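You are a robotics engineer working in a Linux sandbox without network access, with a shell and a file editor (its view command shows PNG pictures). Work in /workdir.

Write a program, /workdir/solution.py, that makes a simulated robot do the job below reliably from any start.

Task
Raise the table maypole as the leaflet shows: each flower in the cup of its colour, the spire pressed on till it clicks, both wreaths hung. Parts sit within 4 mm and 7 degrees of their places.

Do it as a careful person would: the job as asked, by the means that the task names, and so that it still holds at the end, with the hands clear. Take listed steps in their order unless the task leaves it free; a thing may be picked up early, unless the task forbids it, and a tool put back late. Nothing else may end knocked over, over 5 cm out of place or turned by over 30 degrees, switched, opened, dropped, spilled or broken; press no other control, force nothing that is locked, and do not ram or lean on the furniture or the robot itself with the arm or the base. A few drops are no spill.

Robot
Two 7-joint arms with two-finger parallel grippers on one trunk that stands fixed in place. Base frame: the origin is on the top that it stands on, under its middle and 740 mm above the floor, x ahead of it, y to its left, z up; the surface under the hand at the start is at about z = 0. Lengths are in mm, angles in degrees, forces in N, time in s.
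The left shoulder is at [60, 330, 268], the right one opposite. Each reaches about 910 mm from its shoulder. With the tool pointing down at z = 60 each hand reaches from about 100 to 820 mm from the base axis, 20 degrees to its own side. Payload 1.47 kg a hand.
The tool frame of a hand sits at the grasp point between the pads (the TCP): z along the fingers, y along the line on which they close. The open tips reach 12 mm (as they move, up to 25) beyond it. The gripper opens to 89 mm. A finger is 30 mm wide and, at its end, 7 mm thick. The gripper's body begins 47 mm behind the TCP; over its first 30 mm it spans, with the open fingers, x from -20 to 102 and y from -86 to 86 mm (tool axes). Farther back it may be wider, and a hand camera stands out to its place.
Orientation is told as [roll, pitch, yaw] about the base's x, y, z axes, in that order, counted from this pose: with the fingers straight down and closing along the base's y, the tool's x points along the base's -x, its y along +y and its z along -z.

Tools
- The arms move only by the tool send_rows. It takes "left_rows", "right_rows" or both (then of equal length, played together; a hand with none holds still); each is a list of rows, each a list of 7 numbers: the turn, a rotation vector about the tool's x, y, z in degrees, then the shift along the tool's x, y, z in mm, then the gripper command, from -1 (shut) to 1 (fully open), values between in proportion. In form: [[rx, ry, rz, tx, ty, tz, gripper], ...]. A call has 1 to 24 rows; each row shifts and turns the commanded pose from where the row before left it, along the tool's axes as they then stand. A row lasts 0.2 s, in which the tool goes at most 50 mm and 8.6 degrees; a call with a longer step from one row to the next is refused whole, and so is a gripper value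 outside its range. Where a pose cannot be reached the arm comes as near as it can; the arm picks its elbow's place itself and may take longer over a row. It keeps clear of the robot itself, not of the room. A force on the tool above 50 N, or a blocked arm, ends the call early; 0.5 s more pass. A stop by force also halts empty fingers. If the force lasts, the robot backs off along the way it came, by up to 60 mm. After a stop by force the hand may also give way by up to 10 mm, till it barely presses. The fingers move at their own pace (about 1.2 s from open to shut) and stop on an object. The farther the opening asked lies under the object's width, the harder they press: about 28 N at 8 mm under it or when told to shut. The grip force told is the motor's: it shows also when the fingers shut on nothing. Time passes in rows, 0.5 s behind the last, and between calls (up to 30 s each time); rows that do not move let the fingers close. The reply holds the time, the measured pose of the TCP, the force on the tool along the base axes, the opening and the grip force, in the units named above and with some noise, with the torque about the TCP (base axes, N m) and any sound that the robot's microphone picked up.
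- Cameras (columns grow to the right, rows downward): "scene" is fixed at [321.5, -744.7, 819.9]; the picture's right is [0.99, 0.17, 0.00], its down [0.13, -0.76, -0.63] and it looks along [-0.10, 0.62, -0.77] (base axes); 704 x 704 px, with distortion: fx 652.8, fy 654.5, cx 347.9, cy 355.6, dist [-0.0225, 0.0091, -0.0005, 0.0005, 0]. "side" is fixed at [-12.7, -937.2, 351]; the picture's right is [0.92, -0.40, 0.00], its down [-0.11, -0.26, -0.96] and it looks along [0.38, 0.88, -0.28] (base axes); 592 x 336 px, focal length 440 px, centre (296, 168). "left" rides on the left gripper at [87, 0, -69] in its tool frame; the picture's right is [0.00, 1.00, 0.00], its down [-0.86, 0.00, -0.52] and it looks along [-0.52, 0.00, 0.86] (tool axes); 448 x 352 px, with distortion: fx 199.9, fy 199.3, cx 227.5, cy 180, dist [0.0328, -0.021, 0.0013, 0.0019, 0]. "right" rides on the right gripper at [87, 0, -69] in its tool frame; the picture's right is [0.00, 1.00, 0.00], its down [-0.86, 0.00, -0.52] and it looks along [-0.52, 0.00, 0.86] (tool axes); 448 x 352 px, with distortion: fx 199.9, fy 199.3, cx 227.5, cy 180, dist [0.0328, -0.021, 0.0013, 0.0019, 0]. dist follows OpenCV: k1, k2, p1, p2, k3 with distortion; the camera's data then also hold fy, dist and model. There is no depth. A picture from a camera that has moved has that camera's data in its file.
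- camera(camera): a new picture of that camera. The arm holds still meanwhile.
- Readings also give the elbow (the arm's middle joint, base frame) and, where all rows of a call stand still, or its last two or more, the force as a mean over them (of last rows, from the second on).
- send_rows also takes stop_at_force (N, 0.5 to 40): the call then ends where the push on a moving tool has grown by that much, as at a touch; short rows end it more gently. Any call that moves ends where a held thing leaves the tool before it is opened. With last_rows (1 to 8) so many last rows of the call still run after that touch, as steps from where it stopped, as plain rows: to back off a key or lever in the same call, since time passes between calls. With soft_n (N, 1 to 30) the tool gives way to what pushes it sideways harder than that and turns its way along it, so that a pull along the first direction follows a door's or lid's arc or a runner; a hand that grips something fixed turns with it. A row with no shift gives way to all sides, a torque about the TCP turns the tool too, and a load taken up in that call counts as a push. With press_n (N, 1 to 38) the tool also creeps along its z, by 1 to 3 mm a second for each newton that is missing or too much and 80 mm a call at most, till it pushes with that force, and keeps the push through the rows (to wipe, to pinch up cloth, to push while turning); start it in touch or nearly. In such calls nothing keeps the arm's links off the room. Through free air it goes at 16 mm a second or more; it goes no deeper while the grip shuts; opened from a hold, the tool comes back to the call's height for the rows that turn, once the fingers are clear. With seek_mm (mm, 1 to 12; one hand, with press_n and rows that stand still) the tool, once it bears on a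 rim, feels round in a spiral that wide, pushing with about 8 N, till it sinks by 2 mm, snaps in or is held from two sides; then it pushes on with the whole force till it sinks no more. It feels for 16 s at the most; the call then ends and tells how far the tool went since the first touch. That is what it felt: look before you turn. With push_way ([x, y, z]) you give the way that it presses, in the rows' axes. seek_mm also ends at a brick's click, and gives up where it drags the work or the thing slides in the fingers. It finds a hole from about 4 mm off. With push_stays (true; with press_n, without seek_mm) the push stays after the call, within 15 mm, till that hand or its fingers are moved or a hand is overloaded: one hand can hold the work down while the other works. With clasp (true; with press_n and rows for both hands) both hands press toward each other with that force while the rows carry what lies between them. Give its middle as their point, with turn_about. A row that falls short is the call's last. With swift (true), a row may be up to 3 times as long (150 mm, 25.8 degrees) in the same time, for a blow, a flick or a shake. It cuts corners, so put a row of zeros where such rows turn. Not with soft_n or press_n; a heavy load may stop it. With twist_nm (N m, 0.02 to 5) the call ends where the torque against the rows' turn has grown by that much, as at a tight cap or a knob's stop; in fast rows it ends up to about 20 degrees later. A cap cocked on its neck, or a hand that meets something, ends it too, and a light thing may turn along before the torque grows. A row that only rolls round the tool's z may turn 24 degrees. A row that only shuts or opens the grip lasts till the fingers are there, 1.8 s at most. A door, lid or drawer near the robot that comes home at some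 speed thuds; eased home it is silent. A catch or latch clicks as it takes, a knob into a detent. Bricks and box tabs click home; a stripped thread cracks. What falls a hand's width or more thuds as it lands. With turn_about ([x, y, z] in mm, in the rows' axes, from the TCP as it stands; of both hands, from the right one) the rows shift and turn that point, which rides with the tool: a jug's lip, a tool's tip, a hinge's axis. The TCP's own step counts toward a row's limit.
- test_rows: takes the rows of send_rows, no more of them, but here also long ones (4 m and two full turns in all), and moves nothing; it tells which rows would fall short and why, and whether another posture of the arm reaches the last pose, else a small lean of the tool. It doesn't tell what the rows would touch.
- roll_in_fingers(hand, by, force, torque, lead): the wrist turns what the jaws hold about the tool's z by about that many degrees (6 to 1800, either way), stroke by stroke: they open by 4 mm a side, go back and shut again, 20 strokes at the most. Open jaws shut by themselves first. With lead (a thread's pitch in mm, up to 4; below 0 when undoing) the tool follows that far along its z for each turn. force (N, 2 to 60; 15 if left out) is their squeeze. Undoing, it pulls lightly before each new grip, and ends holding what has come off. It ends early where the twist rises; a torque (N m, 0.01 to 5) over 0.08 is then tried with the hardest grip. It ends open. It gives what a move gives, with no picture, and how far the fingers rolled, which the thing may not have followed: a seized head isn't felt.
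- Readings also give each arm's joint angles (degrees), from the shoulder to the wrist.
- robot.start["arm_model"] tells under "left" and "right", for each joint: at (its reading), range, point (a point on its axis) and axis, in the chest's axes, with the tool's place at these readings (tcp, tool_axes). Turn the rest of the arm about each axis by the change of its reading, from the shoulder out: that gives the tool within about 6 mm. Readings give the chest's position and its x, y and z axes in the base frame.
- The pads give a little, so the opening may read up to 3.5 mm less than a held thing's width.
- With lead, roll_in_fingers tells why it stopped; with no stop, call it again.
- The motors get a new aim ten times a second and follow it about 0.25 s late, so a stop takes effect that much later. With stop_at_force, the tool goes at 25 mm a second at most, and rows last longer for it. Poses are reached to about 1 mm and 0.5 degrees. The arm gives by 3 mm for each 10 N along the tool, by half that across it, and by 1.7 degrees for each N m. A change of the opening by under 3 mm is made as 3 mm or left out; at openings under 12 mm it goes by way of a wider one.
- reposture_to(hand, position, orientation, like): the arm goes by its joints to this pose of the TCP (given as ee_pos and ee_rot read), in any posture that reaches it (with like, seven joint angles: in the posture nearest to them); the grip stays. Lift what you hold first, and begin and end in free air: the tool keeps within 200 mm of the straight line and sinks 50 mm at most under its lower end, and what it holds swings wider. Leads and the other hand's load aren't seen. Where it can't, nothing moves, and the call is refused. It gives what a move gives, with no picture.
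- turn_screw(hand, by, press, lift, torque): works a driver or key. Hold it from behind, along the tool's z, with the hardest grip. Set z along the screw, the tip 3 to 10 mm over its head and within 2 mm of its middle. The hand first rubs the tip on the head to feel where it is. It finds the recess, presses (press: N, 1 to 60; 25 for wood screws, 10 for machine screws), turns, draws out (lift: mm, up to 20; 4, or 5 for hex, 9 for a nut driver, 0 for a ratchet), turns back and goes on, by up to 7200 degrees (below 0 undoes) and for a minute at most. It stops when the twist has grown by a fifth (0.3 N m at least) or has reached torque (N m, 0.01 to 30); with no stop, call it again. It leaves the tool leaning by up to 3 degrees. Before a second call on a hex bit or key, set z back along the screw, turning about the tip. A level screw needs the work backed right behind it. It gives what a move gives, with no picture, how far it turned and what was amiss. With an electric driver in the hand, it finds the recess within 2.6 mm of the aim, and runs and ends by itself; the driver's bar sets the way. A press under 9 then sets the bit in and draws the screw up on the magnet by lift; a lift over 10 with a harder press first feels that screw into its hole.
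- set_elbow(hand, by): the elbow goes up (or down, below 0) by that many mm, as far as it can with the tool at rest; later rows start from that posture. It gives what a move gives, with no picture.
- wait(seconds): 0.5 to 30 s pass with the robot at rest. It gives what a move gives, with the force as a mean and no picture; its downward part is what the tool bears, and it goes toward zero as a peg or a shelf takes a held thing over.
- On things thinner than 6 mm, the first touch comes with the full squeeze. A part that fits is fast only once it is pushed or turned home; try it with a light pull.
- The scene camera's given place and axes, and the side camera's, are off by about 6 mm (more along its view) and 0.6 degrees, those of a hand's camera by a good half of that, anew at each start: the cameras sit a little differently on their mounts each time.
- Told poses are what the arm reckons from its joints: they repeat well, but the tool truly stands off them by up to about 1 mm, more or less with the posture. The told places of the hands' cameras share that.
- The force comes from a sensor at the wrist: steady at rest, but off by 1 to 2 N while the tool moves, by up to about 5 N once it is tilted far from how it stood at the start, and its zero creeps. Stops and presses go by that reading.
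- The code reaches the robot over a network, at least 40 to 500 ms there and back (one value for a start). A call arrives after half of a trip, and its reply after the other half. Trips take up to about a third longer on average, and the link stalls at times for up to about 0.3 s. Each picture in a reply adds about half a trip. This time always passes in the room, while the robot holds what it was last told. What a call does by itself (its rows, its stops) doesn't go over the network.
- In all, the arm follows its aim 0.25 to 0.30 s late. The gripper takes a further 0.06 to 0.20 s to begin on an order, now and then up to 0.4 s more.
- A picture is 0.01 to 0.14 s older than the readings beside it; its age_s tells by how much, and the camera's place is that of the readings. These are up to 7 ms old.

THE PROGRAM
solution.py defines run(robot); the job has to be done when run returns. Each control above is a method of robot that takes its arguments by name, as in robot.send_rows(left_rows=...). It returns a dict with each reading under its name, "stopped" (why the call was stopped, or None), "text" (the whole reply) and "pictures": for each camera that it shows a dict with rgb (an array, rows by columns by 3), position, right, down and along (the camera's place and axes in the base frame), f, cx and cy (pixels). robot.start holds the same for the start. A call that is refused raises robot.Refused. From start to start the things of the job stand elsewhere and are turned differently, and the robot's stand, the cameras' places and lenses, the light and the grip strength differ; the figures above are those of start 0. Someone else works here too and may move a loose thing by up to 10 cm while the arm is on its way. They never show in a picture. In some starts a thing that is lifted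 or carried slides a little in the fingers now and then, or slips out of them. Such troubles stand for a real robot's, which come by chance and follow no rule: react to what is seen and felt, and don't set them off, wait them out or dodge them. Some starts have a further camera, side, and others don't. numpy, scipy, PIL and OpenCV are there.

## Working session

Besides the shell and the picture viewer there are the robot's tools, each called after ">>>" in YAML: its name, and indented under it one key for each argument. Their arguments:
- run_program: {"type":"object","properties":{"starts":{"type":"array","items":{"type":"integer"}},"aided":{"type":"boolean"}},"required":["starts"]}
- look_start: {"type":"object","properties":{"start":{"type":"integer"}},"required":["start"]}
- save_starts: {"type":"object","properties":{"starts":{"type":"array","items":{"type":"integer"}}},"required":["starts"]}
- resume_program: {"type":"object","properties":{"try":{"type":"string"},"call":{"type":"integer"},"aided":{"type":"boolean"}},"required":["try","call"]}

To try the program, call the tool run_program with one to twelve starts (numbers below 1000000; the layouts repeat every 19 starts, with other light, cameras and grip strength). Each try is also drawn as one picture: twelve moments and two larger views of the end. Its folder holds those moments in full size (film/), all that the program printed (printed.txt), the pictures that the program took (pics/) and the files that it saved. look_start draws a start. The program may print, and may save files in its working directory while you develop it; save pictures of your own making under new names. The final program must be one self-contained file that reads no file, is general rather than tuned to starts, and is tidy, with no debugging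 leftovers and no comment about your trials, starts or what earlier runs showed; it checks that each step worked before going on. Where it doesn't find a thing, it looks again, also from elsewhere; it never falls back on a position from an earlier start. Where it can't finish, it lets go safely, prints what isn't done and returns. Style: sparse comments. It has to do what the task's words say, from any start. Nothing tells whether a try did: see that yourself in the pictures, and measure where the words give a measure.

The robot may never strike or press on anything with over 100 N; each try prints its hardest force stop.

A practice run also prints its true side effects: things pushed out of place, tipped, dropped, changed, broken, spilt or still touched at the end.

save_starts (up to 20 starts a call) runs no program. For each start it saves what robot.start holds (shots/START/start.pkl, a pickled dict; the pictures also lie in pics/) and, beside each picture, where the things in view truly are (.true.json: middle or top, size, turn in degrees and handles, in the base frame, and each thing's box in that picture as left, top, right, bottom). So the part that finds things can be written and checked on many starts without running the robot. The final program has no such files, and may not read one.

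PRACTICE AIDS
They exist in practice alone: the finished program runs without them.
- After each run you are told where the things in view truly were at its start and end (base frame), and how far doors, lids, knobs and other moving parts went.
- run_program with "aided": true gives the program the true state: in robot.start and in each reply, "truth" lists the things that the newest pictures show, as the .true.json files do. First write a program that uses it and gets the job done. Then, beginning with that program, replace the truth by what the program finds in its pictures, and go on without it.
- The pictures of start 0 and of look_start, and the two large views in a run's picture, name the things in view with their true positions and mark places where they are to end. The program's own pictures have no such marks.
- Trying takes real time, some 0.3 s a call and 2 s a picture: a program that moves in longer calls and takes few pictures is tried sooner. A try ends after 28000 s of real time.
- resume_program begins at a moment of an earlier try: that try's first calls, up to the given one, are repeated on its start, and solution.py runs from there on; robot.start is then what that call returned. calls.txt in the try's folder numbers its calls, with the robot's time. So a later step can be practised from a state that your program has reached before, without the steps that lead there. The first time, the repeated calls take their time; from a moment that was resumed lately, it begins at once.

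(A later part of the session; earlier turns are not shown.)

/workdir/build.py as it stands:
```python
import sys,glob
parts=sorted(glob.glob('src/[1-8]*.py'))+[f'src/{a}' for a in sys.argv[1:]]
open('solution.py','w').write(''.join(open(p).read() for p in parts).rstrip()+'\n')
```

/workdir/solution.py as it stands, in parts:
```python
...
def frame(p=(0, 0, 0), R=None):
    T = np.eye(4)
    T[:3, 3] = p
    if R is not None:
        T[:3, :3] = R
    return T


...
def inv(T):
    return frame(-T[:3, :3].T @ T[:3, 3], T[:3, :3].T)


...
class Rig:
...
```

View /workdir/v/a.png

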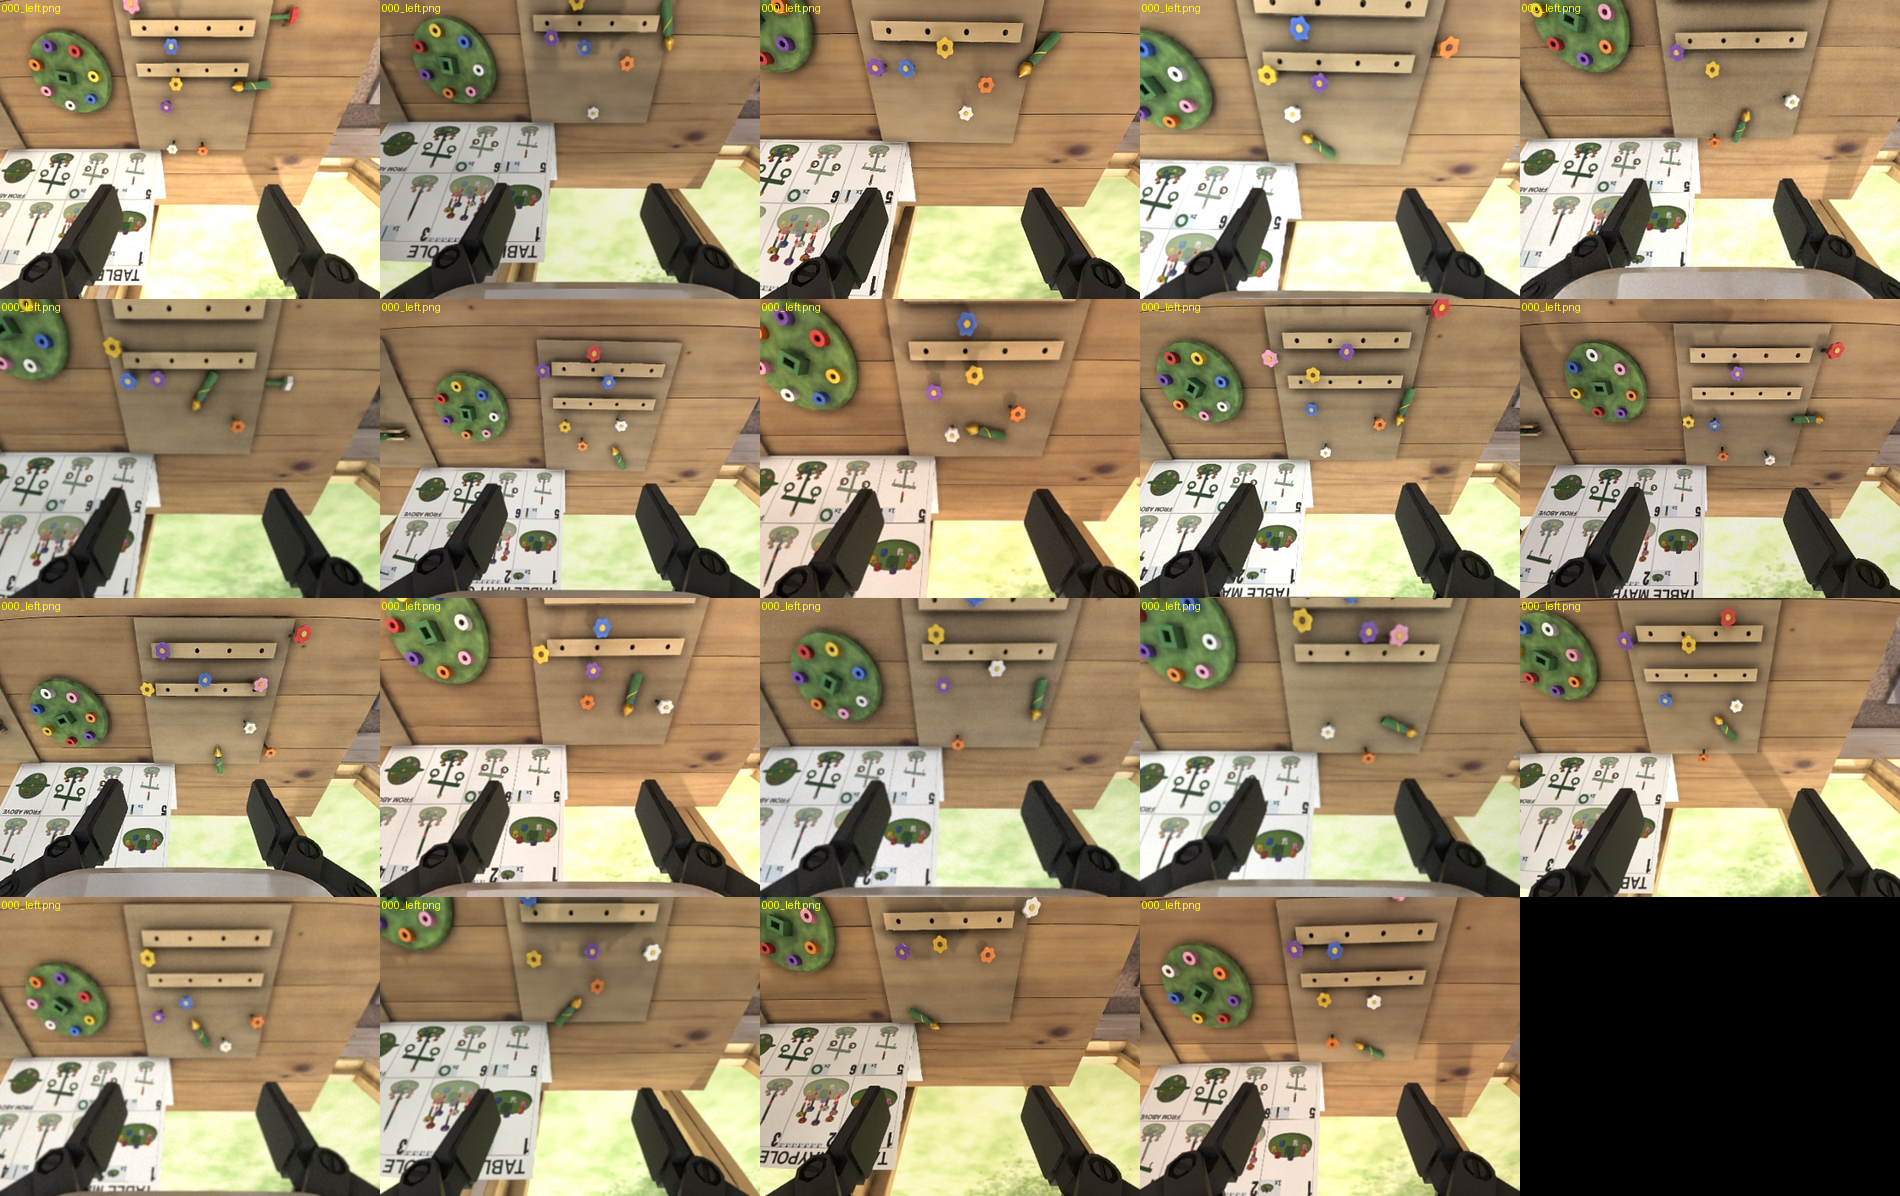

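```bash
cd /workdir && cat tools_truth.py && cat > t5.py <<'E'
import pickle
from solution import *
from tools_truth import truth
np.set_printoptions(precision=1,suppress=True,linewidth=160)
class F: pass
for s in range(19):
    r=F(); r.start=pickle.load(open(f'shots/{s}/start.pkl','rb')); g=Rig(r); out=[]
    for a in (g.left,g.right):
        p=r.start['pictures'][a.side]; T=inv(a.pose)@frame(p['position'],np.array([p['right'],p['down'],p['along']]).T)
        out+=[T[:3,3],round(np.degrees(np.arctan2(-T[0,2],T[2,2])),1),round(p['f'])]
    print(s,*out,g.left.points[0],g.left.pose[:3,3],g.right.pose[:3,3],p['rgb'].shape)
E
python3 build.py; python3 t5.py; cat shots/3/pics/000_left.json; echo; head -c 600 shots/3/pics/000_left.true.json; grep -h -A6 '"maypole foot"' shots/*/pics/000_right.true.json | head -20
```

```text
import json,glob,pickle
def truth(s):
    T={}
    for f in glob.glob(f'shots/{s}/pics/*.true.json'):
        for t in json.load(open(f))['things']:
            T[(t['name'],tuple(t.get('centre',t.get('top',[]))))]=t
    return T
if __name__=='__main__':
  for s in range(19):
    d=pickle.load(open(f'shots/{s}/start.pkl','rb'))
    print('== start',s,d['left_ee_pos'],d['right_ee_pos'],list(d['pictures']), d['pictures']['scene']['position'],d['pictures']['left']['f'])
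    T=truth(s)
    for k in sorted(T):
        t=T[k]
        if 'size' not in t: print('  ??',t); continue
        n=t['name'].replace('wooden ','').replace('maypole ','').replace(' flower','')
        print(' |',n,[int(x) for x in t['centre']],int(t['yaw']),t['tilt'],end='')
    print()
0 [ 86.7   0.  -69.8] 31.1 200 [ 86.8  -0.3 -69.7] 31.1 200 [ 60.2 330.  268. ] [345.6 184.1 349.8] [ 366.6 -137.9  310.5] (352, 448, 3)
1 [ 86.8  -0.4 -69.7] 31.1 200 [ 87.3  -0.3 -69.7] 31.2 200 [ 60.3 330.  268. ] [379.6  96.4 345.8] [ 429.4 -267.2  338. ] (352, 448, 3)
2 [ 86.7   0.2 -69.7] 31.2 200 [ 84.4   0.4 -66.7] 31.1 200 [ 60.1 330.  268. ] [424.  185.2 281.1] [ 365.2 -139.2  325.8] (352, 448, 3)
3 [ 86.7   0.1 -70. ] 31.2 200 [ 86.5   0.5 -69.4] 31.2 200 [ 60.2 330.1 267.9] [444.8 127.5 248.8] [ 397.  -237.9  306.1] (352, 448, 3)
4 [ 86.5  -0.1 -69.9] 31.1 200 [ 86.2  -0.1 -69.5] 31.2 200 [ 60.  330.  267.9] [406.3 222.1 310.5] [ 374.1 -118.1  352.3] (352, 448, 3)
5 [ 86.5  -0.4 -70. ] 31.2 200 [ 86.4  -0.2 -69.6] 31.1 200 [ 60.3 330.1 268. ] [419.7 196.6 293.2] [ 360.5 -152.4  316. ] (352, 448, 3)
6 [ 86.3   0.  -69.5] 31.2 200 [ 86.7   0.  -69.2] 31.2 200 [ 60.  330.2 267.9] [352.3 171.  342.3] [ 431.6 -167.9  266.1] (352, 448, 3)
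7 [ 86.5   0.1 -70. ] 31.2 200 [ 86.3   0.  -69.4] 31.2 200 [ 59.8 329.9 268. ] [430.3 170.2 264.8] [ 365.8 -136.5  306.5] (352, 448, 3)
8 [ 86.9   0.3 -69.9] 31.2 200 [ 86.9   0.4 -69.4] 31.1 200 [ 60.  329.9 268.1] [376.4 108.1 325.7] [ 357.8 -159.9  348.9] (352, 448, 3)
9 [ 86.6  -0.1 -69.8] 31.2 200 [ 86.   -0.2 -68.6] 31.2 200 [ 60.  330.1 268.1] [354.2 167.4 332.9] [ 446.6 -120.8  281.3] (352, 448, 3)
10 [ 86.8   0.1 -69.8] 31.2 200 [ 87.3   0.  -69.4] 31.2 200 [ 60.1 330.1 268.1] [364.3 142.4 315.6] [ 411.3 -212.8  258.6] (352, 448, 3)
11 [ 86.6   0.3 -69.8] 31.2 200 [ 86.5   0.2 -69.4] 31.2 200 [ 60.2 330.  268. ] [432.9 161.5 294.2] [ 441.1 -141.6  247.3] (352, 448, 3)
12 [ 87.   -0.2 -70. ] 31.2 200 [ 87.   -0.6 -69.6] 31.1 200 [ 60.3 329.9 267.9] [428.1 176.2 298.7] [ 359.8 -154.9  318. ] (352, 448, 3)
13 [ 86.6  -0.5 -69.8] 31.2 200 [ 87.1  -0.4 -69.7] 31.2 200 [ 60.  329.9 268.1] [425.8 181.9 271.4] [ 366.6 -137.1  344.9] (352, 448, 3)
14 [ 86.9  -0.2 -69.8] 31.2 200 [ 86.6   0.1 -69.9] 31.1 200 [ 60. 330. 268.] [381.4 262.3 345.3] [480.8 -96.9 247.1] (352, 448, 3)
15 [ 86.6   0.  -69.6] 31.1 200 [ 86.9  -0.1 -69.4] 31.1 200 [ 60.1 330.1 267.9] [376.  109.3 321.4] [ 383.1 -259.1  344.2] (352, 448, 3)
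16 [ 87.1   0.  -70.1] 31.1 200 [ 87.1   0.2 -69.5] 31.1 200 [ 60.1 330.1 268. ] [439.2 251.4 322.5] [ 439.5 -147.2  246.3] (352, 448, 3)
17 [ 87.1  -0.3 -69.9] 31.1 200 [ 87.1   0.1 -69.7] 31.0 200 [ 60.2 330.  268. ] [388.3 251.7 337.3] [385.2 -70.2 324.1] (352, 448, 3)
18 [ 86.8  -0.1 -69.7] 31.1 200 [ 86.8  -0.5 -69.7] 31.1 200 [ 59.9 329.9 267.9] [384.3  75.4 300.4] [ 390.6 -248.2  337.5] (352, 448, 3)
{"position": [358.1, 127.6, 318.8], "right": [-0.0014, 1.0, 0.0009], "down": [0.8557, 0.0008, 0.5175], "along": [0.5175, 0.0014, -0.8557], "f": 199.9, "cx": 227.5, "cy": 180.0, "fy": 199.3, "dist": [0.0328, -0.021, 0.0013, 0.0019, 0], "model": "radial", "age_s": 0.081}
{"time_s": 0.0, "things": [{"name": "maypole foot", "centre": [405.0, -171.0, 22.0], "size": [164.0, 164.0, 43.0], "yaw": -160.0, "tilt": 0, "foot_top_z": [0.0, 43.0], "box": [-14, 31, 86, 153]}, {"name": "white wooden flower", "centre": [443.0, 60.0, 32.0], "size": [26.0, 26.0, 46.0], "yaw": 26.0, "tilt": 0, "foot_top_z": [9.0, 55.0], "box": [170, 124, 189, 145]}, {"name": "blue wooden flower", "centre": [331.0, 84.0, 32.0], "size": [26.0, 26.0, 46.0], "yaw": -110.0, "tilt": 0, "foot_top_z": [9.0, 55.0], "box": [176, 19, 201, 48]}, {"name": "yellow wooden flower", "centre": [386.0, 32.0, 32.0{"time_s": 0.0, "things": [{"name": "maypole foot", "centre": [313.0, -76.0, 22.0], "size": [164.0, 164.0, 43.0], "yaw": 79.0, "tilt": 0, "foot_top_z": [0.0, 43.0], "box": [214, 21, 315, 132]}, {"name": "white wooden flower", "centre": [472.0, 136.0, 32.0], "size": [26.0, 26.0, 46.0], "yaw": 175.0, "tilt": 0, "foot_top_z": [9.0, 55.0], "box": [358, 166, 380, 184]}, {"name": "blue wooden flower", "centre": [259.0, 147.0, 32.0], "size": [26.0, 26.0, 46.0], "yaw": -122.0, "tilt": 0, "foot_top_z": [9.0, 55.0], "box": [411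, 31, 448, 54]}, {"name": "yellow wooden flower", "centre": [322.0, 152.0, 32.0], "size": [26.0, 26.0, 46.0], "yaw": -62.0, "tilt": 0, "foot_top_z": [9.0, 55.0], "box": [397, 83, 430, 101]}, {"name": "red wooden flower", "centre": [211.0, 353.0, 9.0], "size": [26.0, 26.0, 46.0], "yaw": 8.0, "tilt": 76, "foot_top_z": [-12.0, 30.0]}, {"name": "purple wooden flower", "centre": [368.0, 129.0, 32.0], "size": [26.0, 26.0, 46.0], "yaw": -93.0, "tilt": 0, "foot_top_z": [9.0, 55.0], "box": [373, 113, 401, 131]}, {"name": "orange wooden flower", "centre": [477.0, 211.0, 32.0], "size": [26.0, 26.0, 46.0], "yaw": 131.0, "tilt": 0, "foot_top_z": [9.0, 55.0], "box": [393, 168, 420, 186]}, {"name": "pink wooden flower", "centre": [200.0, 85.0, 32.0], "size": [26.0, 26.0, 46.0], "yaw": 28.0, "tilt": 0, "foot_top_z": [9.0, 55.0], "box": [385, -10, 419, 1]}, {"name": "maypole mast", "centre": [226.0, -418.0, 25.0], "size": [16.0, 16.0, 205.0], "yaw": -180.0, "tilt": 90, "foot_top_z": [16.0, 34.0], "box": [-7, 8, 101, 29]}, {"name": "crossbar", "centre": [295.0, -415.0, 45.0], "size": [190.0, 22.0, 51.0], "yaw": -90.0, "tilt": 0, "foot_top_z": [19.0, 70.0], "box": [-12, 64, 106, 85]}, {"name": "wooden wreath", "centre": [385.0, -360.0, 37.0], "size": [56.0, 56.0, 12.0], "yaw": -90.0, "tilt": 90, "foot_top_z": [9.0, 65.0], "box": [79, 125, 118, 139]}, {"name": "wooden wreath", "centre": [385.0, -470.0, 37.0], "size": [56.0, 56.0, 12.0], "yaw": -90.0, "tilt": 90, "foot_top_z": [9.0, 65.0], "box": [14, 126, 57, 139]}, {"name": "maypole spire", "centre": [332.0, 312.0, 18.0], "size": [22.0, 22.0, 82.0], "yaw": 94.0, "tilt": 86, "foot_top_z": [4.0, 32.0]}, {"name": "maypole leaflet", "centre": [596.0, -115.0, 133.0], "size": [420.0, 193.0, 265.0], "yaw": -90.0, "tilt": 0, "foot_top_z": [0.0, 265.0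], "box": [114, 177, 366, 340]}, {"name": "flower board", "centre": [340.0, 185.0, 12.0], "size": [290.0, 320.0, 23.0], "yaw": -90.0, "tilt": 0, "foot_top_z": [0.0, 23.0], "box": [309, -12, 473, 179]}, {"name": "pole board", "centre": [340.0, -415.0, 27.0], "size": [290.0, 320.0, 54.0], "yaw": -90.0, "tilt": 0, "foot_top_z": [0.0, 54.0], "box": [-14, -12, 167, 180]}]}
--
{"time_s": 0.0, "things": [{"name": "maypole foot", "centre": [319.0, -155.0, 22.0], "size": [164.0, 164.0, 43.0], "yaw": 172.0, "tilt": 0, "foot_top_z": [0.0, 43.0], "box": [249, -12, 355, 97]}, {"name": "white wooden flower", "centre": [410.0, 138.0, 32.0], "size": [26.0, 26.0, 46.0], "yaw": -31.0, "tilt": 0, "foot_top_z": [9.0, 55.0], "box": [450, 100, 472, 115]}, {"name": "blue wooden flower", "centre": [289.0, 114.0, 32.0], "size": [26.0, 26.0, 46.0], "yaw": -85.0, "tilt": 0, "foot_top_z": [9.0, 55.0]}, {"name": "yellow wooden flower", "centre": [223.0, 99.0, 32.0], "size": [26.0, 26.0, 46.0], "yaw": 10.0, "tilt": 0, "foot_top_z": [9.0, 55.0]}, {"name": "red wooden flower", "centre": [162.0, -25.0, 23.0], "size": [26.0, 26.0, 46.0], "yaw": 5.0, "tilt": 0, "foot_top_z": [0.0, 46.0]}, {"name": "purple wooden flower", "centre": [274.0, 55.0, 32.0], "size": [26.0, 26.0, 46.0], "yaw": 167.0, "tilt": 0, "foot_top_z": [9.0, 55.0], "box": [440, -4, 465, 17]}, {"name": "orange wooden flower", "centre": [314.0, 196.0, 32.0], "size": [26.0, 26.0, 46.0], "yaw": 103.0, "tilt": 0, "foot_top_z": [9.0, 55.0]}, {"name": "pink wooden flower", "centre": [7.0, 227.0, 23.0], "size": [26.0, 26.0, 46.0], "yaw": 132.0, "tilt": 0, "foot_top_z": [0.0, 46.0]}, {"name": "maypole mast", "centre": [176.0, -468.0, 25.0], "size": [16.0, 16.0, 205.0], "yaw": -180.0, "tilt": 90, "foot_top_z": [16.0, 34.0]}, {"name": "crossbar", "centre":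 [245.0, -465.0, 45.0], "size": [190.0, 22.0, 51.0], "yaw": -90.0, "tilt": 0, "foot_top_z": [19.0, 70.0]}, {"name": "wooden wreath", "centre": [335.0, -410.0, 37.0], "size": [56.0, 56.0, 12.0], "yaw": -90.0, "tilt": 90, "foot_top_z": [9.0, 65.0], "box": [117, 48, 158, 59]}, {"name": "wooden wreath", "centre": [335.0, -520.0, 37.0], "size": [56.0, 56.0, 12.0], "yaw": -90.0, "tilt": 90, "foot_top_z": [9.0, 65.0], "box": [44, 49, 90, 60]}, {"name": "maypole spire", "centre": [254.0, 272.0, 19.0], "size": [22.0, 22.0, 82.0], "yaw": -160.0, "tilt": 87, "foot_top_z": [5.0, 32.0]}, {"name": "maypole leaflet", "centre": [546.0, -165.0, 133.0], "size": [420.0, 193.0, 265.0], "yaw": -90.0, "tilt": 0, "foot_top_z": [0.0, 265.0], "box": [143, 123, 472, 302]}, {"name": "flower board", "centre": [290.0, 135.0, 12.0], "size": [290.0, 320.0, 23.0], "yaw": -90.0, "tilt": 0, "foot_top_z": [0.0, 23.0], "box": [361, -11, 472, 124]}, {"name": "left sixth garden window", "centre": [780.0, -369.0, 229.0], "handles": [[730.0, -605.0, -185.0]], "moves": "turns", "axis": [0.0, 0.0, 1.0], "pivot": [802.0, -112.0, -335.0], "now": 0.0, "shut_open": [0.0, 70.0], "box": [19, 211, 327, 366]}]}
--
{"time_s": 0.0, "things": [{"name": "maypole foot", "centre": [412.0, -136.0, 22.0], "size": [164.0, 164.0, 43.0], "yaw": -73.0, "tilt": 0, "foot_top_z": [0.0, 43.0], "box": [222, 60, 331, 170]}, {"name": "white wooden flower", "centre": [423.0, 271.0, 32.0], "size": [26.0, 26.0, 46.0], "yaw": -2.0, "tilt": 0, "foot_top_z": [9.0, 55.0]}, {"name": "blue wooden flower", "centre": [326.0, 170.0, 32.0], "size": [26.0, 26.0, 46.0], "yaw": -41.0, "tilt": 0, "foot_top_z": [9.0, 55.0]}, {"name": "yellow wooden flower", "centre": [343.0, 60.0, 32.0], "size": [26.0, 26.0, 46.0], "yaw": -74.0, "tilt": 0, "foot_top_z": [9.0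, 55.0], "box": [422, 60, 468, 85]}, {"name": "red wooden flower", "centre": [256.0, 327.0, 32.0], "size": [26.0, 26.0, 46.0], "yaw": -88.0, "tilt": 0, "foot_top_z": [9.0, 55.0]}, {"name": "purple wooden flower", "centre": [280.0, 95.0, 32.0], "size": [26.0, 26.0, 46.0], "yaw": -90.0, "tilt": 0, "foot_top_z": [9.0, 55.0]}, {"name": "orange wooden flower", "centre": [491.0, 335.0, 23.0], "size": [26.0, 26.0, 46.0], "yaw": 144.0, "tilt": 0, "foot_top_z": [0.0, 46.0]}, {"name": "pink wooden flower", "centre": [334.0, 275.0, 32.0], "size": [26.0, 26.0, 46.0], "yaw": -17.0, "tilt": 0, "foot_top_z": [9.0, 55.0]}, {"name": "maypole mast", "centre": [276.0, -418.0, 25.0], "size": [16.0, 16.0, 205.0], "yaw": -180.0, "tilt": 90, "foot_top_z": [16.0, 34.0], "box": [-7, -4, 137, 23]}, {"name": "crossbar", "centre": [345.0, -415.0, 45.0], "size": [190.0, 22.0, 51.0], "yaw": -90.0, "tilt": 0, "foot_top_z": [19.0, 70.0], "box": [-12, 64, 138, 90]}, {"name": "wooden wreath", "centre": [435.0, -360.0, 37.0], "size": [56.0, 56.0, 12.0], "yaw": -90.0, "tilt": 90, "foot_top_z": [9.0, 65.0], "box": [105, 136, 147, 153]}, {"name": "wooden wreath", "centre": [435.0, -470.0, 37.0], "size": [56.0, 56.0, 12.0], "yaw": -90.0, "tilt": 90, "foot_top_z": [9.0, 65.0], "box": [29, 137, 77, 153]}, {"name": "maypole spire", "centre": [533.0, 217.0, 18.0], "size": [22.0, 22.0, 82.0], "yaw": 15.0, "tilt": 86, "foot_top_z": [4.0, 32.0], "box": [449, 170, 473, 208]}, {"name": "maypole leaflet", "centre": [646.0, -115.0, 133.0], "size": [420.0, 193.0, 265.0], "yaw": -90.0, "tilt": 0, "foot_top_z": [0.0, 265.0], "box": [143, 192, 455, 356]}, {"name": "flower board", "centre": [390.0, 185.0, 12.0], "size": [290.0, 320.0, 23.0], "yaw": -90.0, "tilt": 0, "foot_top_z": [0.0, 23.0], "box": [357, -11, 473, 193]}, {"name":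 "pole board", "centre": [390.0, -415.0, 27.0], "size": [290.0, 320.0, 54.0], "yaw": -90.0, "tilt": 0, "foot_top_z": [0.0, 54.0], "box": [-14, -12, 197, 194]}]}
--
{"time_s": 0.0, "things": [{"name": "maypole foot", "centre": [327.0, -66.0, 22.0], "size": [164.0, 164.0, 43.0], "yaw": -167.0, "tilt": 0, "foot_top_z": [0.0, 43.0], "box": [223, -12, 362, 105]}, {"name": "white wooden flower", "centre": [445.0, 335.0, 32.0], "size": [26.0, 26.0, 46.0], "yaw": -173.0, "tilt": 0, "foot_top_z": [9.0, 55.0]}, {"name": "blue wooden flower", "centre": [325.0, 207.0, 32.0], "size": [26.0, 26.0, 46.0], "yaw": -115.0, "tilt": 0, "foot_top_z": [9.0, 55.0]}, {"name": "yellow wooden flower", "centre": [358.0, 113.0, 32.0], "size": [26.0, 26.0, 46.0], "yaw": 14.0, "tilt": 0, "foot_top_z": [9.0, 55.0], "box": [420, 50, 467, 78]}, {"name": "red wooden flower", "centre": [236.0, 317.0, 32.0], "size": [26.0, 26.0, 46.0], "yaw": -18.0, "tilt": 0, "foot_top_z": [9.0, 55.0]}, {"name": "purple wooden flower", "centre": [382.0, 197.0, 32.0], "size": [26.0, 26.0, 46.0], "yaw": 14.0, "tilt": 0, "foot_top_z": [9.0, 55.0]}, {"name": "orange wooden flower", "centre": [435.0, 190.0, 32.0], "size": [26.0, 26.0, 46.0], "yaw": -72.0, "tilt": 0, "foot_top_z": [9.0, 55.0], "box": [447, 120, 472, 140]}, {"name": "pink wooden flower", "centre": [250.0, 221.0, 32.0], "size": [26.0, 26.0, 46.0], "yaw": 44.0, "tilt": 0, "foot_top_z": [9.0, 55.0]}, {"name": "maypole mast", "centre": [276.0, -368.0, 25.0], "size": [16.0, 16.0, 205.0], "yaw": -180.0, "tilt": 90, "foot_top_z": [16.0, 34.0]}, {"name": "crossbar", "centre": [345.0, -365.0, 45.0], "size": [190.0, 22.0, 51.0], "yaw": -90.0, "tilt": 0, "foot_top_z": [19.0, 70.0], "box": [-11, 37, 118, 64]}, {"name": "wooden wreath", "centre": [435.0, -310.0, 37.0], "size":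 [56.0, 56.0, 12.0], "yaw": -90.0, "tilt": 90, "foot_top_z": [9.0, 65.0], "box": [82, 120, 130, 137]}, {"name": "wooden wreath", "centre": [435.0, -420.0, 37.0], "size": [56.0, 56.0, 12.0], "yaw": -90.0, "tilt": 90, "foot_top_z": [9.0, 65.0], "box": [0, 120, 55, 137]}, {"name": "maypole spire", "centre": [433.0, 280.0, 19.0], "size": [22.0, 22.0, 82.0], "yaw": 171.0, "tilt": 87, "foot_top_z": [5.0, 32.0]}, {"name": "maypole leaflet", "centre": [646.0, -65.0, 133.0], "size": [420.0, 193.0, 265.0], "yaw": -90.0, "tilt": 0, "foot_top_z": [0.0, 265.0], "box": [121, 184, 457, 350]}, {"name": "flower board", "centre": [390.0, 235.0, 12.0], "size": [290.0, 320.0, 23.0], "yaw": -90.0, "tilt": 0, "foot_top_z": [0.0, 23.0], "box": [355, -11, 473, 186]}, {"name": "pole board", "centre": [390.0, -365.0, 27.0], "size": [290.0, 320.0, 54.0], "yaw": -90.0, "tilt": 0, "foot_top_z": [0.0, 54.0], "box": [-14, -12, 185, 186]}]}
--
{"time_s": 0.0, "things": [{"name": "maypole foot", "centre": [399.0, -52.0, 22.0], "size": [164.0, 164.0, 43.0], "yaw": 145.0, "tilt": 0, "foot_top_z": [0.0, 43.0], "box": [237, 87, 325, 172]}, {"name": "white wooden flower", "centre": [373.0, 247.0, 32.0], "size": [26.0, 26.0, 46.0], "yaw": 2.0, "tilt": 0, "foot_top_z": [9.0, 55.0], "box": [443, 118, 472, 135]}, {"name": "blue wooden flower", "centre": [280.0, 205.0, 32.0], "size": [26.0, 26.0, 46.0], "yaw": -90.0, "tilt": 0, "foot_top_z": [9.0, 55.0], "box": [454, 57, 470, 75]}, {"name": "yellow wooden flower", "centre": [326.0, 148.0, 32.0], "size": [26.0, 26.0, 46.0], "yaw": -90.0, "tilt": 0, "foot_top_z": [9.0, 55.0], "box": [401, 87, 434, 107]}, {"name": "red wooden flower", "centre": [221.0, 97.0, 23.0], "size": [26.0, 26.0, 46.0], "yaw": 122.0, "tilt": 0, "foot_top_z": [0.0, 46.0], "box": [392, 0, 429, 25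]}, {"name": "purple wooden flower", "centre": [400.0, 157.0, 32.0], "size": [26.0, 26.0, 46.0], "yaw": 121.0, "tilt": 0, "foot_top_z": [9.0, 55.0], "box": [389, 133, 416, 149]}, {"name": "orange wooden flower", "centre": [518.0, 184.0, 32.0], "size": [26.0, 26.0, 46.0], "yaw": -21.0, "tilt": 0, "foot_top_z": [9.0, 55.0], "box": [379, 185, 402, 204]}, {"name": "pink wooden flower", "centre": [233.0, 306.0, 32.0], "size": [26.0, 26.0, 46.0], "yaw": 70.0, "tilt": 0, "foot_top_z": [9.0, 55.0]}, {"name": "maypole mast", "centre": [276.0, -368.0, 25.0], "size": [16.0, 16.0, 205.0], "yaw": -180.0, "tilt": 90, "foot_top_z": [16.0, 34.0], "box": [22, 54, 155, 68]}, {"name": "crossbar", "centre": [345.0, -365.0, 45.0], "size": [190.0, 22.0, 51.0], "yaw": -90.0, "tilt": 0, "foot_top_z": [19.0, 70.0], "box": [25, 100, 154, 121]}, {"name": "wooden wreath", "centre": [435.0, -310.0, 37.0], "size": [56.0, 56.0, 12.0], "yaw": -90.0, "tilt": 90, "foot_top_z": [9.0, 65.0], "box": [128, 153, 161, 167]}, {"name": "wooden wreath", "centre": [435.0, -420.0, 37.0], "size": [56.0, 56.0, 12.0], "yaw": -90.0, "tilt": 90, "foot_top_z": [9.0, 65.0], "box": [68, 153, 104, 167]}, {"name": "maypole spire", "centre": [436.0, 345.0, 19.0], "size": [22.0, 22.0, 82.0], "yaw": -178.0, "tilt": 87, "foot_top_z": [5.0, 32.0], "box": [466, 159, 473, 173]}, {"name": "flower board", "centre": [390.0, 235.0, 12.0], "size": [290.0, 320.0, 23.0], "yaw": -90.0, "tilt": 0, "foot_top_z": [0.0, 23.0], "box": [332, 23, 473, 198]}, {"name": "maypole leaflet", "centre": [646.0, -65.0, 133.0], "size": [420.0, 193.0, 265.0], "yaw": -90.0, "tilt": 0, "foot_top_z": [0.0, 265.0], "box": [154, 197, 394, 357]}, {"name": "pole board", "centre": [390.0, -365.0, 27.0], "size": [290.0, 320.0, 54.0], "yaw": -90.0, "tilt": 0, "foot_top_z":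 [0.0, 54.0], "box": [-10, 24, 199, 199]}]}
< truncated lines 48-49 >
...6.0, 46.0], "yaw": 134.0, "tilt": 0, "foot_top_z": [9.0, 55.0], "box": [379, 73, 408, 91]}, {"name": "red wooden flower", "centre": [172.0, 78.0, 23.0], "size": [26.0, 26.0, 46.0], "yaw": -162.0, "tilt": 0, "foot_top_z": [0.0, 46.0]}, {"name": "purple wooden flower", "centre": [324.0, 231.0, 32.0], "size": [26.0, 26.0, 46.0], "yaw": -170.0, "tilt": 0, "foot_top_z": [9.0, 55.0], "box": [425, 82, 458, 99]}, {"name": "orange wooden flower", "centre": [535.0, 255.0, 32.0], "size": [26.0, 26.0, 46.0], "yaw": -97.0, "tilt": 0, "foot_top_z": [9.0, 55.0], "box": [391, 184, 413, 200]}, {"name": "pink wooden flower", "centre": [328.0, 274.0, 32.0], "size": [26.0, 26.0, 46.0], "yaw": -76.0, "tilt": 0, "foot_top_z": [9.0, 55.0], "box": [454, 86, 471, 103]}, {"name": "maypole mast", "centre": [276.0, -368.0, 25.0], "size": [16.0, 16.0, 205.0], "yaw": -180.0, "tilt": 90, "foot_top_z": [16.0, 34.0], "box": [23, 49, 149, 63]}, {"name": "crossbar", "centre": [345.0, -365.0, 45.0], "size": [190.0, 22.0, 51.0], "yaw": -90.0, "tilt": 0, "foot_top_z": [19.0, 70.0], "box": [26, 94, 148, 112]}, {"name": "wooden wreath", "centre": [435.0, -310.0, 37.0], "size": [56.0, 56.0, 12.0], "yaw": -90.0, "tilt": 90, "foot_top_z": [9.0, 65.0], "box": [124, 144, 154, 157]}, {"name": "wooden wreath", "centre": [435.0, -420.0, 37.0], "size": [56.0, 56.0, 12.0], "yaw": -90.0, "tilt": 90, "foot_top_z": [9.0, 65.0], "box": [66, 144, 101, 157]}, {"name": "maypole spire", "centre": [482.0, 319.0, 19.0], "size": [22.0, 22.0, 82.0], "yaw": -113.0, "tilt": 87, "foot_top_z": [5.0, 32.0], "box": [416, 156, 449, 176]}, {"name": "flower board", "centre": [390.0, 235.0, 12.0], "size": [290.0, 320.0, 23.0], "yaw": -90.0, "tilt": 0, "foot_top_z": [0.0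, 23.0], "box": [319, 23, 473, 189]}, {"name": "maypole leaflet", "centre": [646.0, -65.0, 133.0], "size": [420.0, 193.0, 265.0], "yaw": -90.0, "tilt": 0, "foot_top_z": [0.0, 265.0], "box": [145, 188, 377, 347]}, {"name": "pole board", "centre": [390.0, -365.0, 27.0], "size": [290.0, 320.0, 54.0], "yaw": -90.0, "tilt": 0, "foot_top_z": [0.0, 54.0], "box": [-6, 21, 192, 189]}]}
--
{"time_s": 0.0, "things": [{"name": "maypole foot", "centre": [321.0, -64.0, 22.0], "size": [164.0, 164.0, 43.0], "yaw": -121.0, "tilt": 0, "foot_top_z": [0.0, 43.0], "box": [182, -12, 329, 70]}, {"name": "white wooden flower", "centre": [405.0, 309.0, 32.0], "size": [26.0, 26.0, 46.0], "yaw": 15.0, "tilt": 0, "foot_top_z": [9.0, 55.0]}, {"name": "blue wooden flower", "centre": [393.0, 163.0, 32.0], "size": [26.0, 26.0, 46.0], "yaw": 139.0, "tilt": 0, "foot_top_z": [9.0, 55.0], "box": [422, 49, 469, 77]}, {"name": "yellow wooden flower", "centre": [297.0, 218.0, 32.0], "size": [26.0, 26.0, 46.0], "yaw": 26.0, "tilt": 0, "foot_top_z": [9.0, 55.0]}, {"name": "red wooden flower", "centre": [260.0, 284.0, 32.0], "size": [26.0, 26.0, 46.0], "yaw": -23.0, "tilt": 0, "foot_top_z": [9.0, 55.0]}, {"name": "purple wooden flower", "centre": [292.0, 108.0, 32.0], "size": [26.0, 26.0, 46.0], "yaw": -19.0, "tilt": 0, "foot_top_z": [9.0, 55.0]}, {"name": "orange wooden flower", "centre": [537.0, 236.0, 32.0], "size": [26.0, 26.0, 46.0], "yaw": 144.0, "tilt": 0, "foot_top_z": [9.0, 55.0], "box": [424, 159, 461, 181]}, {"name": "pink wooden flower", "centre": [219.0, 389.0, 23.0], "size": [26.0, 26.0, 46.0], "yaw": 139.0, "tilt": 0, "foot_top_z": [0.0, 46.0]}, {"name": "maypole mast", "centre": [276.0, -368.0, 25.0], "size": [16.0, 16.0, 205.0], "yaw": -180.0, "tilt": 90, "foot_top_z": [16.0, 34.0]}, {"name": "crossbar",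 "centre": [345.0, -365.0, 45.0], "size": [190.0, 22.0, 51.0], "yaw": -90.0, "tilt": 0, "foot_top_z": [19.0, 70.0], "box": [-8, -8, 70, 31]}, {"name": "wooden wreath", "centre": [435.0, -310.0, 37.0], "size": [56.0, 56.0, 12.0], "yaw": -90.0, "tilt": 90, "foot_top_z": [9.0, 65.0], "box": [33, 93, 89, 109]}, {"name": "wooden wreath", "centre": [435.0, -420.0, 37.0], "size": [56.0, 56.0, 12.0], "yaw": -90.0, "tilt": 90, "foot_top_z": [9.0, 65.0], "box": [-13, 94, 9, 108]}, {"name": "maypole spire", "centre": [469.0, 289.0, 19.0], "size": [22.0, 22.0, 82.0], "yaw": 39.0, "tilt": 87, "foot_top_z": [5.0, 32.0]}, {"name": "maypole leaflet", "centre": [646.0, -65.0, 133.0], "size": [420.0, 193.0, 265.0], "yaw": -90.0, "tilt": 0, "foot_top_z": [0.0, 265.0], "box": [88, 167, 442, 358]}, {"name": "flower board", "centre": [390.0, 235.0, 12.0], "size": [290.0, 320.0, 23.0], "yaw": -90.0, "tilt": 0, "foot_top_z": [0.0, 23.0], "box": [334, -12, 473, 167]}, {"name": "pole board", "centre": [390.0, -365.0, 27.0], "size": [290.0, 320.0, 54.0], "yaw": -90.0, "tilt": 0, "foot_top_z": [0.0, 54.0], "box": [-14, -11, 156, 168]}]}
--
{"time_s": 0.0, "things": [{"name": "maypole foot", "centre": [400.0, -168.0, 22.0], "size": [164.0, 164.0, 43.0], "yaw": 46.0, "tilt": 0, "foot_top_z": [0.0, 43.0], "box": [230, 73, 315, 159]}, {"name": "white wooden flower", "centre": [488.0, 186.0, 32.0], "size": [26.0, 26.0, 46.0], "yaw": -84.0, "tilt": 0, "foot_top_z": [9.0, 55.0], "box": [428, 159, 455, 176]}, {"name": "blue wooden flower", "centre": [387.0, 97.0, 32.0], "size": [26.0, 26.0, 46.0], "yaw": -55.0, "tilt": 0, "foot_top_z": [9.0, 55.0], "box": [408, 111, 438, 127]}, {"name": "yellow wooden flower", "centre": [309.0, 32.0, 32.0], "size": [26.0, 26.0, 46.0], "yaw": 29.0, "tilt": 0, "foot_top_z":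 [9.0, 55.0], "box": [391, 58, 423, 78]}, {"name": "red wooden flower", "centre": [180.0, 55.0, 23.0], "size": [26.0, 26.0, 46.0], "yaw": 169.0, "tilt": 0, "foot_top_z": [0.0, 46.0]}, {"name": "purple wooden flower", "centre": [417.0, 38.0, 32.0], "size": [26.0, 26.0, 46.0], "yaw": -19.0, "tilt": 0, "foot_top_z": [9.0, 55.0], "box": [372, 128, 397, 142]}, {"name": "orange wooden flower", "centre": [428.0, 246.0, 32.0], "size": [26.0, 26.0, 46.0], "yaw": 128.0, "tilt": 0, "foot_top_z": [9.0, 55.0]}, {"name": "pink wooden flower", "centre": [80.0, 214.0, 23.0], "size": [26.0, 26.0, 46.0], "yaw": 156.0, "tilt": 0, "foot_top_z": [0.0, 46.0]}, {"name": "maypole mast", "centre": [276.0, -468.0, 25.0], "size": [16.0, 16.0, 205.0], "yaw": -180.0, "tilt": 90, "foot_top_z": [16.0, 34.0], "box": [29, 38, 159, 52]}, {"name": "crossbar", "centre": [345.0, -465.0, 45.0], "size": [190.0, 22.0, 51.0], "yaw": -90.0, "tilt": 0, "foot_top_z": [19.0, 70.0], "box": [32, 85, 158, 104]}, {"name": "wooden wreath", "centre": [435.0, -410.0, 37.0], "size": [56.0, 56.0, 12.0], "yaw": -90.0, "tilt": 90, "foot_top_z": [9.0, 65.0], "box": [132, 138, 163, 151]}, {"name": "wooden wreath", "centre": [435.0, -520.0, 37.0], "size": [56.0, 56.0, 12.0], "yaw": -90.0, "tilt": 90, "foot_top_z": [9.0, 65.0], "box": [73, 138, 108, 150]}, {"name": "maypole spire", "centre": [470.0, 127.0, 19.0], "size": [22.0, 22.0, 82.0], "yaw": 28.0, "tilt": 87, "foot_top_z": [5.0, 32.0], "box": [402, 138, 417, 172]}, {"name": "flower board", "centre": [390.0, 135.0, 12.0], "size": [290.0, 320.0, 23.0], "yaw": -90.0, "tilt": 0, "foot_top_z": [0.0, 23.0], "box": [331, 9, 473, 185]}, {"name": "maypole leaflet", "centre": [646.0, -165.0, 133.0], "size": [420.0, 193.0, 265.0], "yaw": -90.0, "tilt": 0, "foot_top_z": [0.0, 265.0], "box":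 [156, 184, 402, 346]}, {"name": "pole board", "centre": [390.0, -465.0, 27.0], "size": [290.0, 320.0, 54.0], "yaw": -90.0, "tilt": 0, "foot_top_z": [0.0, 54.0], "box": [-1, 9, 201, 185]}]}
--
{"time_s": 0.0, "things": [{"name": "maypole foot", "centre": [271.0, -32.0, 22.0], "size": [164.0, 164.0, 43.0], "yaw": -167.0, "tilt": 0, "foot_top_z": [0.0, 43.0], "box": [261, -12, 406, 56]}, {"name": "white wooden flower", "centre": [358.0, 394.0, 32.0], "size": [26.0, 26.0, 46.0], "yaw": -50.0, "tilt": 0, "foot_top_z": [9.0, 55.0]}, {"name": "blue wooden flower", "centre": [283.0, 191.0, 32.0], "size": [26.0, 26.0, 46.0], "yaw": -45.0, "tilt": 0, "foot_top_z": [9.0, 55.0]}, {"name": "yellow wooden flower", "centre": [367.0, 190.0, 32.0], "size": [26.0, 26.0, 46.0], "yaw": -158.0, "tilt": 0, "foot_top_z": [9.0, 55.0]}, {"name": "red wooden flower", "centre": [257.0, 409.0, 32.0], "size": [26.0, 26.0, 46.0], "yaw": 149.0, "tilt": 0, "foot_top_z": [9.0, 55.0]}, {"name": "purple wooden flower", "centre": [356.0, 291.0, 32.0], "size": [26.0, 26.0, 46.0], "yaw": 118.0, "tilt": 0, "foot_top_z": [9.0, 55.0]}, {"name": "orange wooden flower", "centre": [412.0, 304.0, 32.0], "size": [26.0, 26.0, 46.0], "yaw": -144.0, "tilt": 0, "foot_top_z": [9.0, 55.0]}, {"name": "pink wooden flower", "centre": [38.0, 235.0, 23.0], "size": [26.0, 26.0, 46.0], "yaw": -23.0, "tilt": 0, "foot_top_z": [0.0, 46.0]}, {"name": "maypole mast", "centre": [226.0, -318.0, 25.0], "size": [16.0, 16.0, 205.0], "yaw": -180.0, "tilt": 90, "foot_top_z": [16.0, 34.0]}, {"name": "crossbar", "centre": [295.0, -315.0, 45.0], "size": [190.0, 22.0, 51.0], "yaw": -90.0, "tilt": 0, "foot_top_z": [19.0, 70.0], "box": [-6, -11, 155, 16]}, {"name": "wooden wreath", "centre": [385.0, -260.0, 37.0], "size": [56.0, 56.0, 12.0], "yaw":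 -90.0, "tilt": 90, "foot_top_z": [9.0, 65.0], "box": [114, 79, 164, 94]}, {"name": "wooden wreath", "centre": [385.0, -370.0, 37.0], "size": [56.0, 56.0, 12.0], "yaw": -90.0, "tilt": 90, "foot_top_z": [9.0, 65.0], "box": [23, 79, 81, 94]}, {"name": "maypole spire", "centre": [472.0, 249.0, 19.0], "size": [22.0, 22.0, 82.0], "yaw": 31.0, "tilt": 87, "foot_top_z": [4.0, 33.0], "box": [449, 146, 473, 167]}, {"name": "maypole leaflet", "centre": [596.0, -15.0, 133.0], "size": [420.0, 193.0, 265.0], "yaw": -90.0, "tilt": 0, "foot_top_z": [0.0, 265.0], "box": [160, 158, 473, 342]}, {"name": "pole board", "centre": [340.0, -315.0, 27.0], "size": [290.0, 320.0, 54.0], "yaw": -90.0, "tilt": 0, "foot_top_z": [0.0, 54.0], "box": [-14, -12, 216, 160]}, {"name": "flower board", "centre": [340.0, 285.0, 12.0], "size": [290.0, 320.0, 23.0], "yaw": -90.0, "tilt": 0, "foot_top_z": [0.0, 23.0], "box": [398, 3, 473, 159]}]}
--
{"time_s": 0.0, "things": [{"name": "maypole foot", "centre": [262.0, -61.0, 22.0], "size": [164.0, 164.0, 43.0], "yaw": -117.0, "tilt": 0, "foot_top_z": [0.0, 43.0], "box": [181, -12, 291, 90]}, {"name": "white wooden flower", "centre": [248.0, 375.0, 32.0], "size": [26.0, 26.0, 46.0], "yaw": 19.0, "tilt": 0, "foot_top_z": [9.0, 55.0]}, {"name": "blue wooden flower", "centre": [210.0, 227.0, 32.0], "size": [26.0, 26.0, 46.0], "yaw": -41.0, "tilt": 0, "foot_top_z": [9.0, 55.0]}, {"name": "yellow wooden flower", "centre": [297.0, 227.0, 32.0], "size": [26.0, 26.0, 46.0], "yaw": 34.0, "tilt": 0, "foot_top_z": [9.0, 55.0], "box": [413, 46, 449, 68]}, {"name": "red wooden flower", "centre": [170.0, 352.0, 32.0], "size": [26.0, 26.0, 46.0], "yaw": 77.0, "tilt": 0, "foot_top_z": [9.0, 55.0]}, {"name": "purple wooden flower", "centre": [308.0, 159.0, 32.0], "size": [26.0,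 26.0, 46.0], "yaw": 150.0, "tilt": 0, "foot_top_z": [9.0, 55.0], "box": [369, 55, 399, 76]}, {"name": "orange wooden flower", "centre": [313.0, 312.0, 32.0], "size": [26.0, 26.0, 46.0], "yaw": 50.0, "tilt": 0, "foot_top_z": [9.0, 55.0], "box": [458, 68, 470, 74]}, {"name": "pink wooden flower", "centre": [115.0, 188.0, 23.0], "size": [26.0, 26.0, 46.0], "yaw": 89.0, "tilt": 0, "foot_top_z": [0.0, 46.0]}, {"name": "maypole mast", "centre": [188.0, -361.0, 25.0], "size": [16.0, 16.0, 205.0], "yaw": -180.0, "tilt": 90, "foot_top_z": [16.0, 34.0]}, {"name": "crossbar", "centre": [257.0, -358.0, 45.0], "size": [190.0, 22.0, 51.0], "yaw": -90.0, "tilt": 0, "foot_top_z": [19.0, 70.0], "box": [-9, 12, 92, 40]}, {"name": "wooden wreath", "centre": [347.0, -303.0, 37.0], "size": [56.0, 56.0, 12.0], "yaw": -90.0, "tilt": 90, "foot_top_z": [9.0, 65.0], "box": [63, 89, 106, 101]}, {"name": "wooden wreath", "centre": [347.0, -413.0, 37.0], "size": [56.0, 56.0, 12.0], "yaw": -90.0, "tilt": 90, "foot_top_z": [9.0, 65.0], "box": [-5, 89, 41, 102]}, {"name": "maypole spire", "centre": [448.0, 181.0, 18.0], "size": [22.0, 22.0, 82.0], "yaw": -102.0, "tilt": 87, "foot_top_z": [5.0, 31.0], "box": [340, 132, 374, 160]}, {"name": "maypole leaflet", "centre": [558.0, -57.0, 133.0], "size": [420.0, 193.0, 265.0], "yaw": -90.0, "tilt": 0, "foot_top_z": [0.0, 265.0], "box": [99, 151, 388, 334]}, {"name": "flower board", "centre": [300.0, 242.0, 12.0], "size": [290.0, 320.0, 23.0], "yaw": -90.0, "tilt": 0, "foot_top_z": [0.0, 23.0], "box": [311, -12, 473, 152]}, {"name": "right fifth garden window", "centre": [780.0, 318.0, 229.0], "handles": [[730.0, 555.0, -185.0]], "moves": "turns", "axis": [0.0, 0.0, -1.0], "pivot": [802.0, 62.0, -335.0], "now": 0.0, "shut_open": [0.0, 70.0], "box": [305, 227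, 473, 372]}]}
--
```

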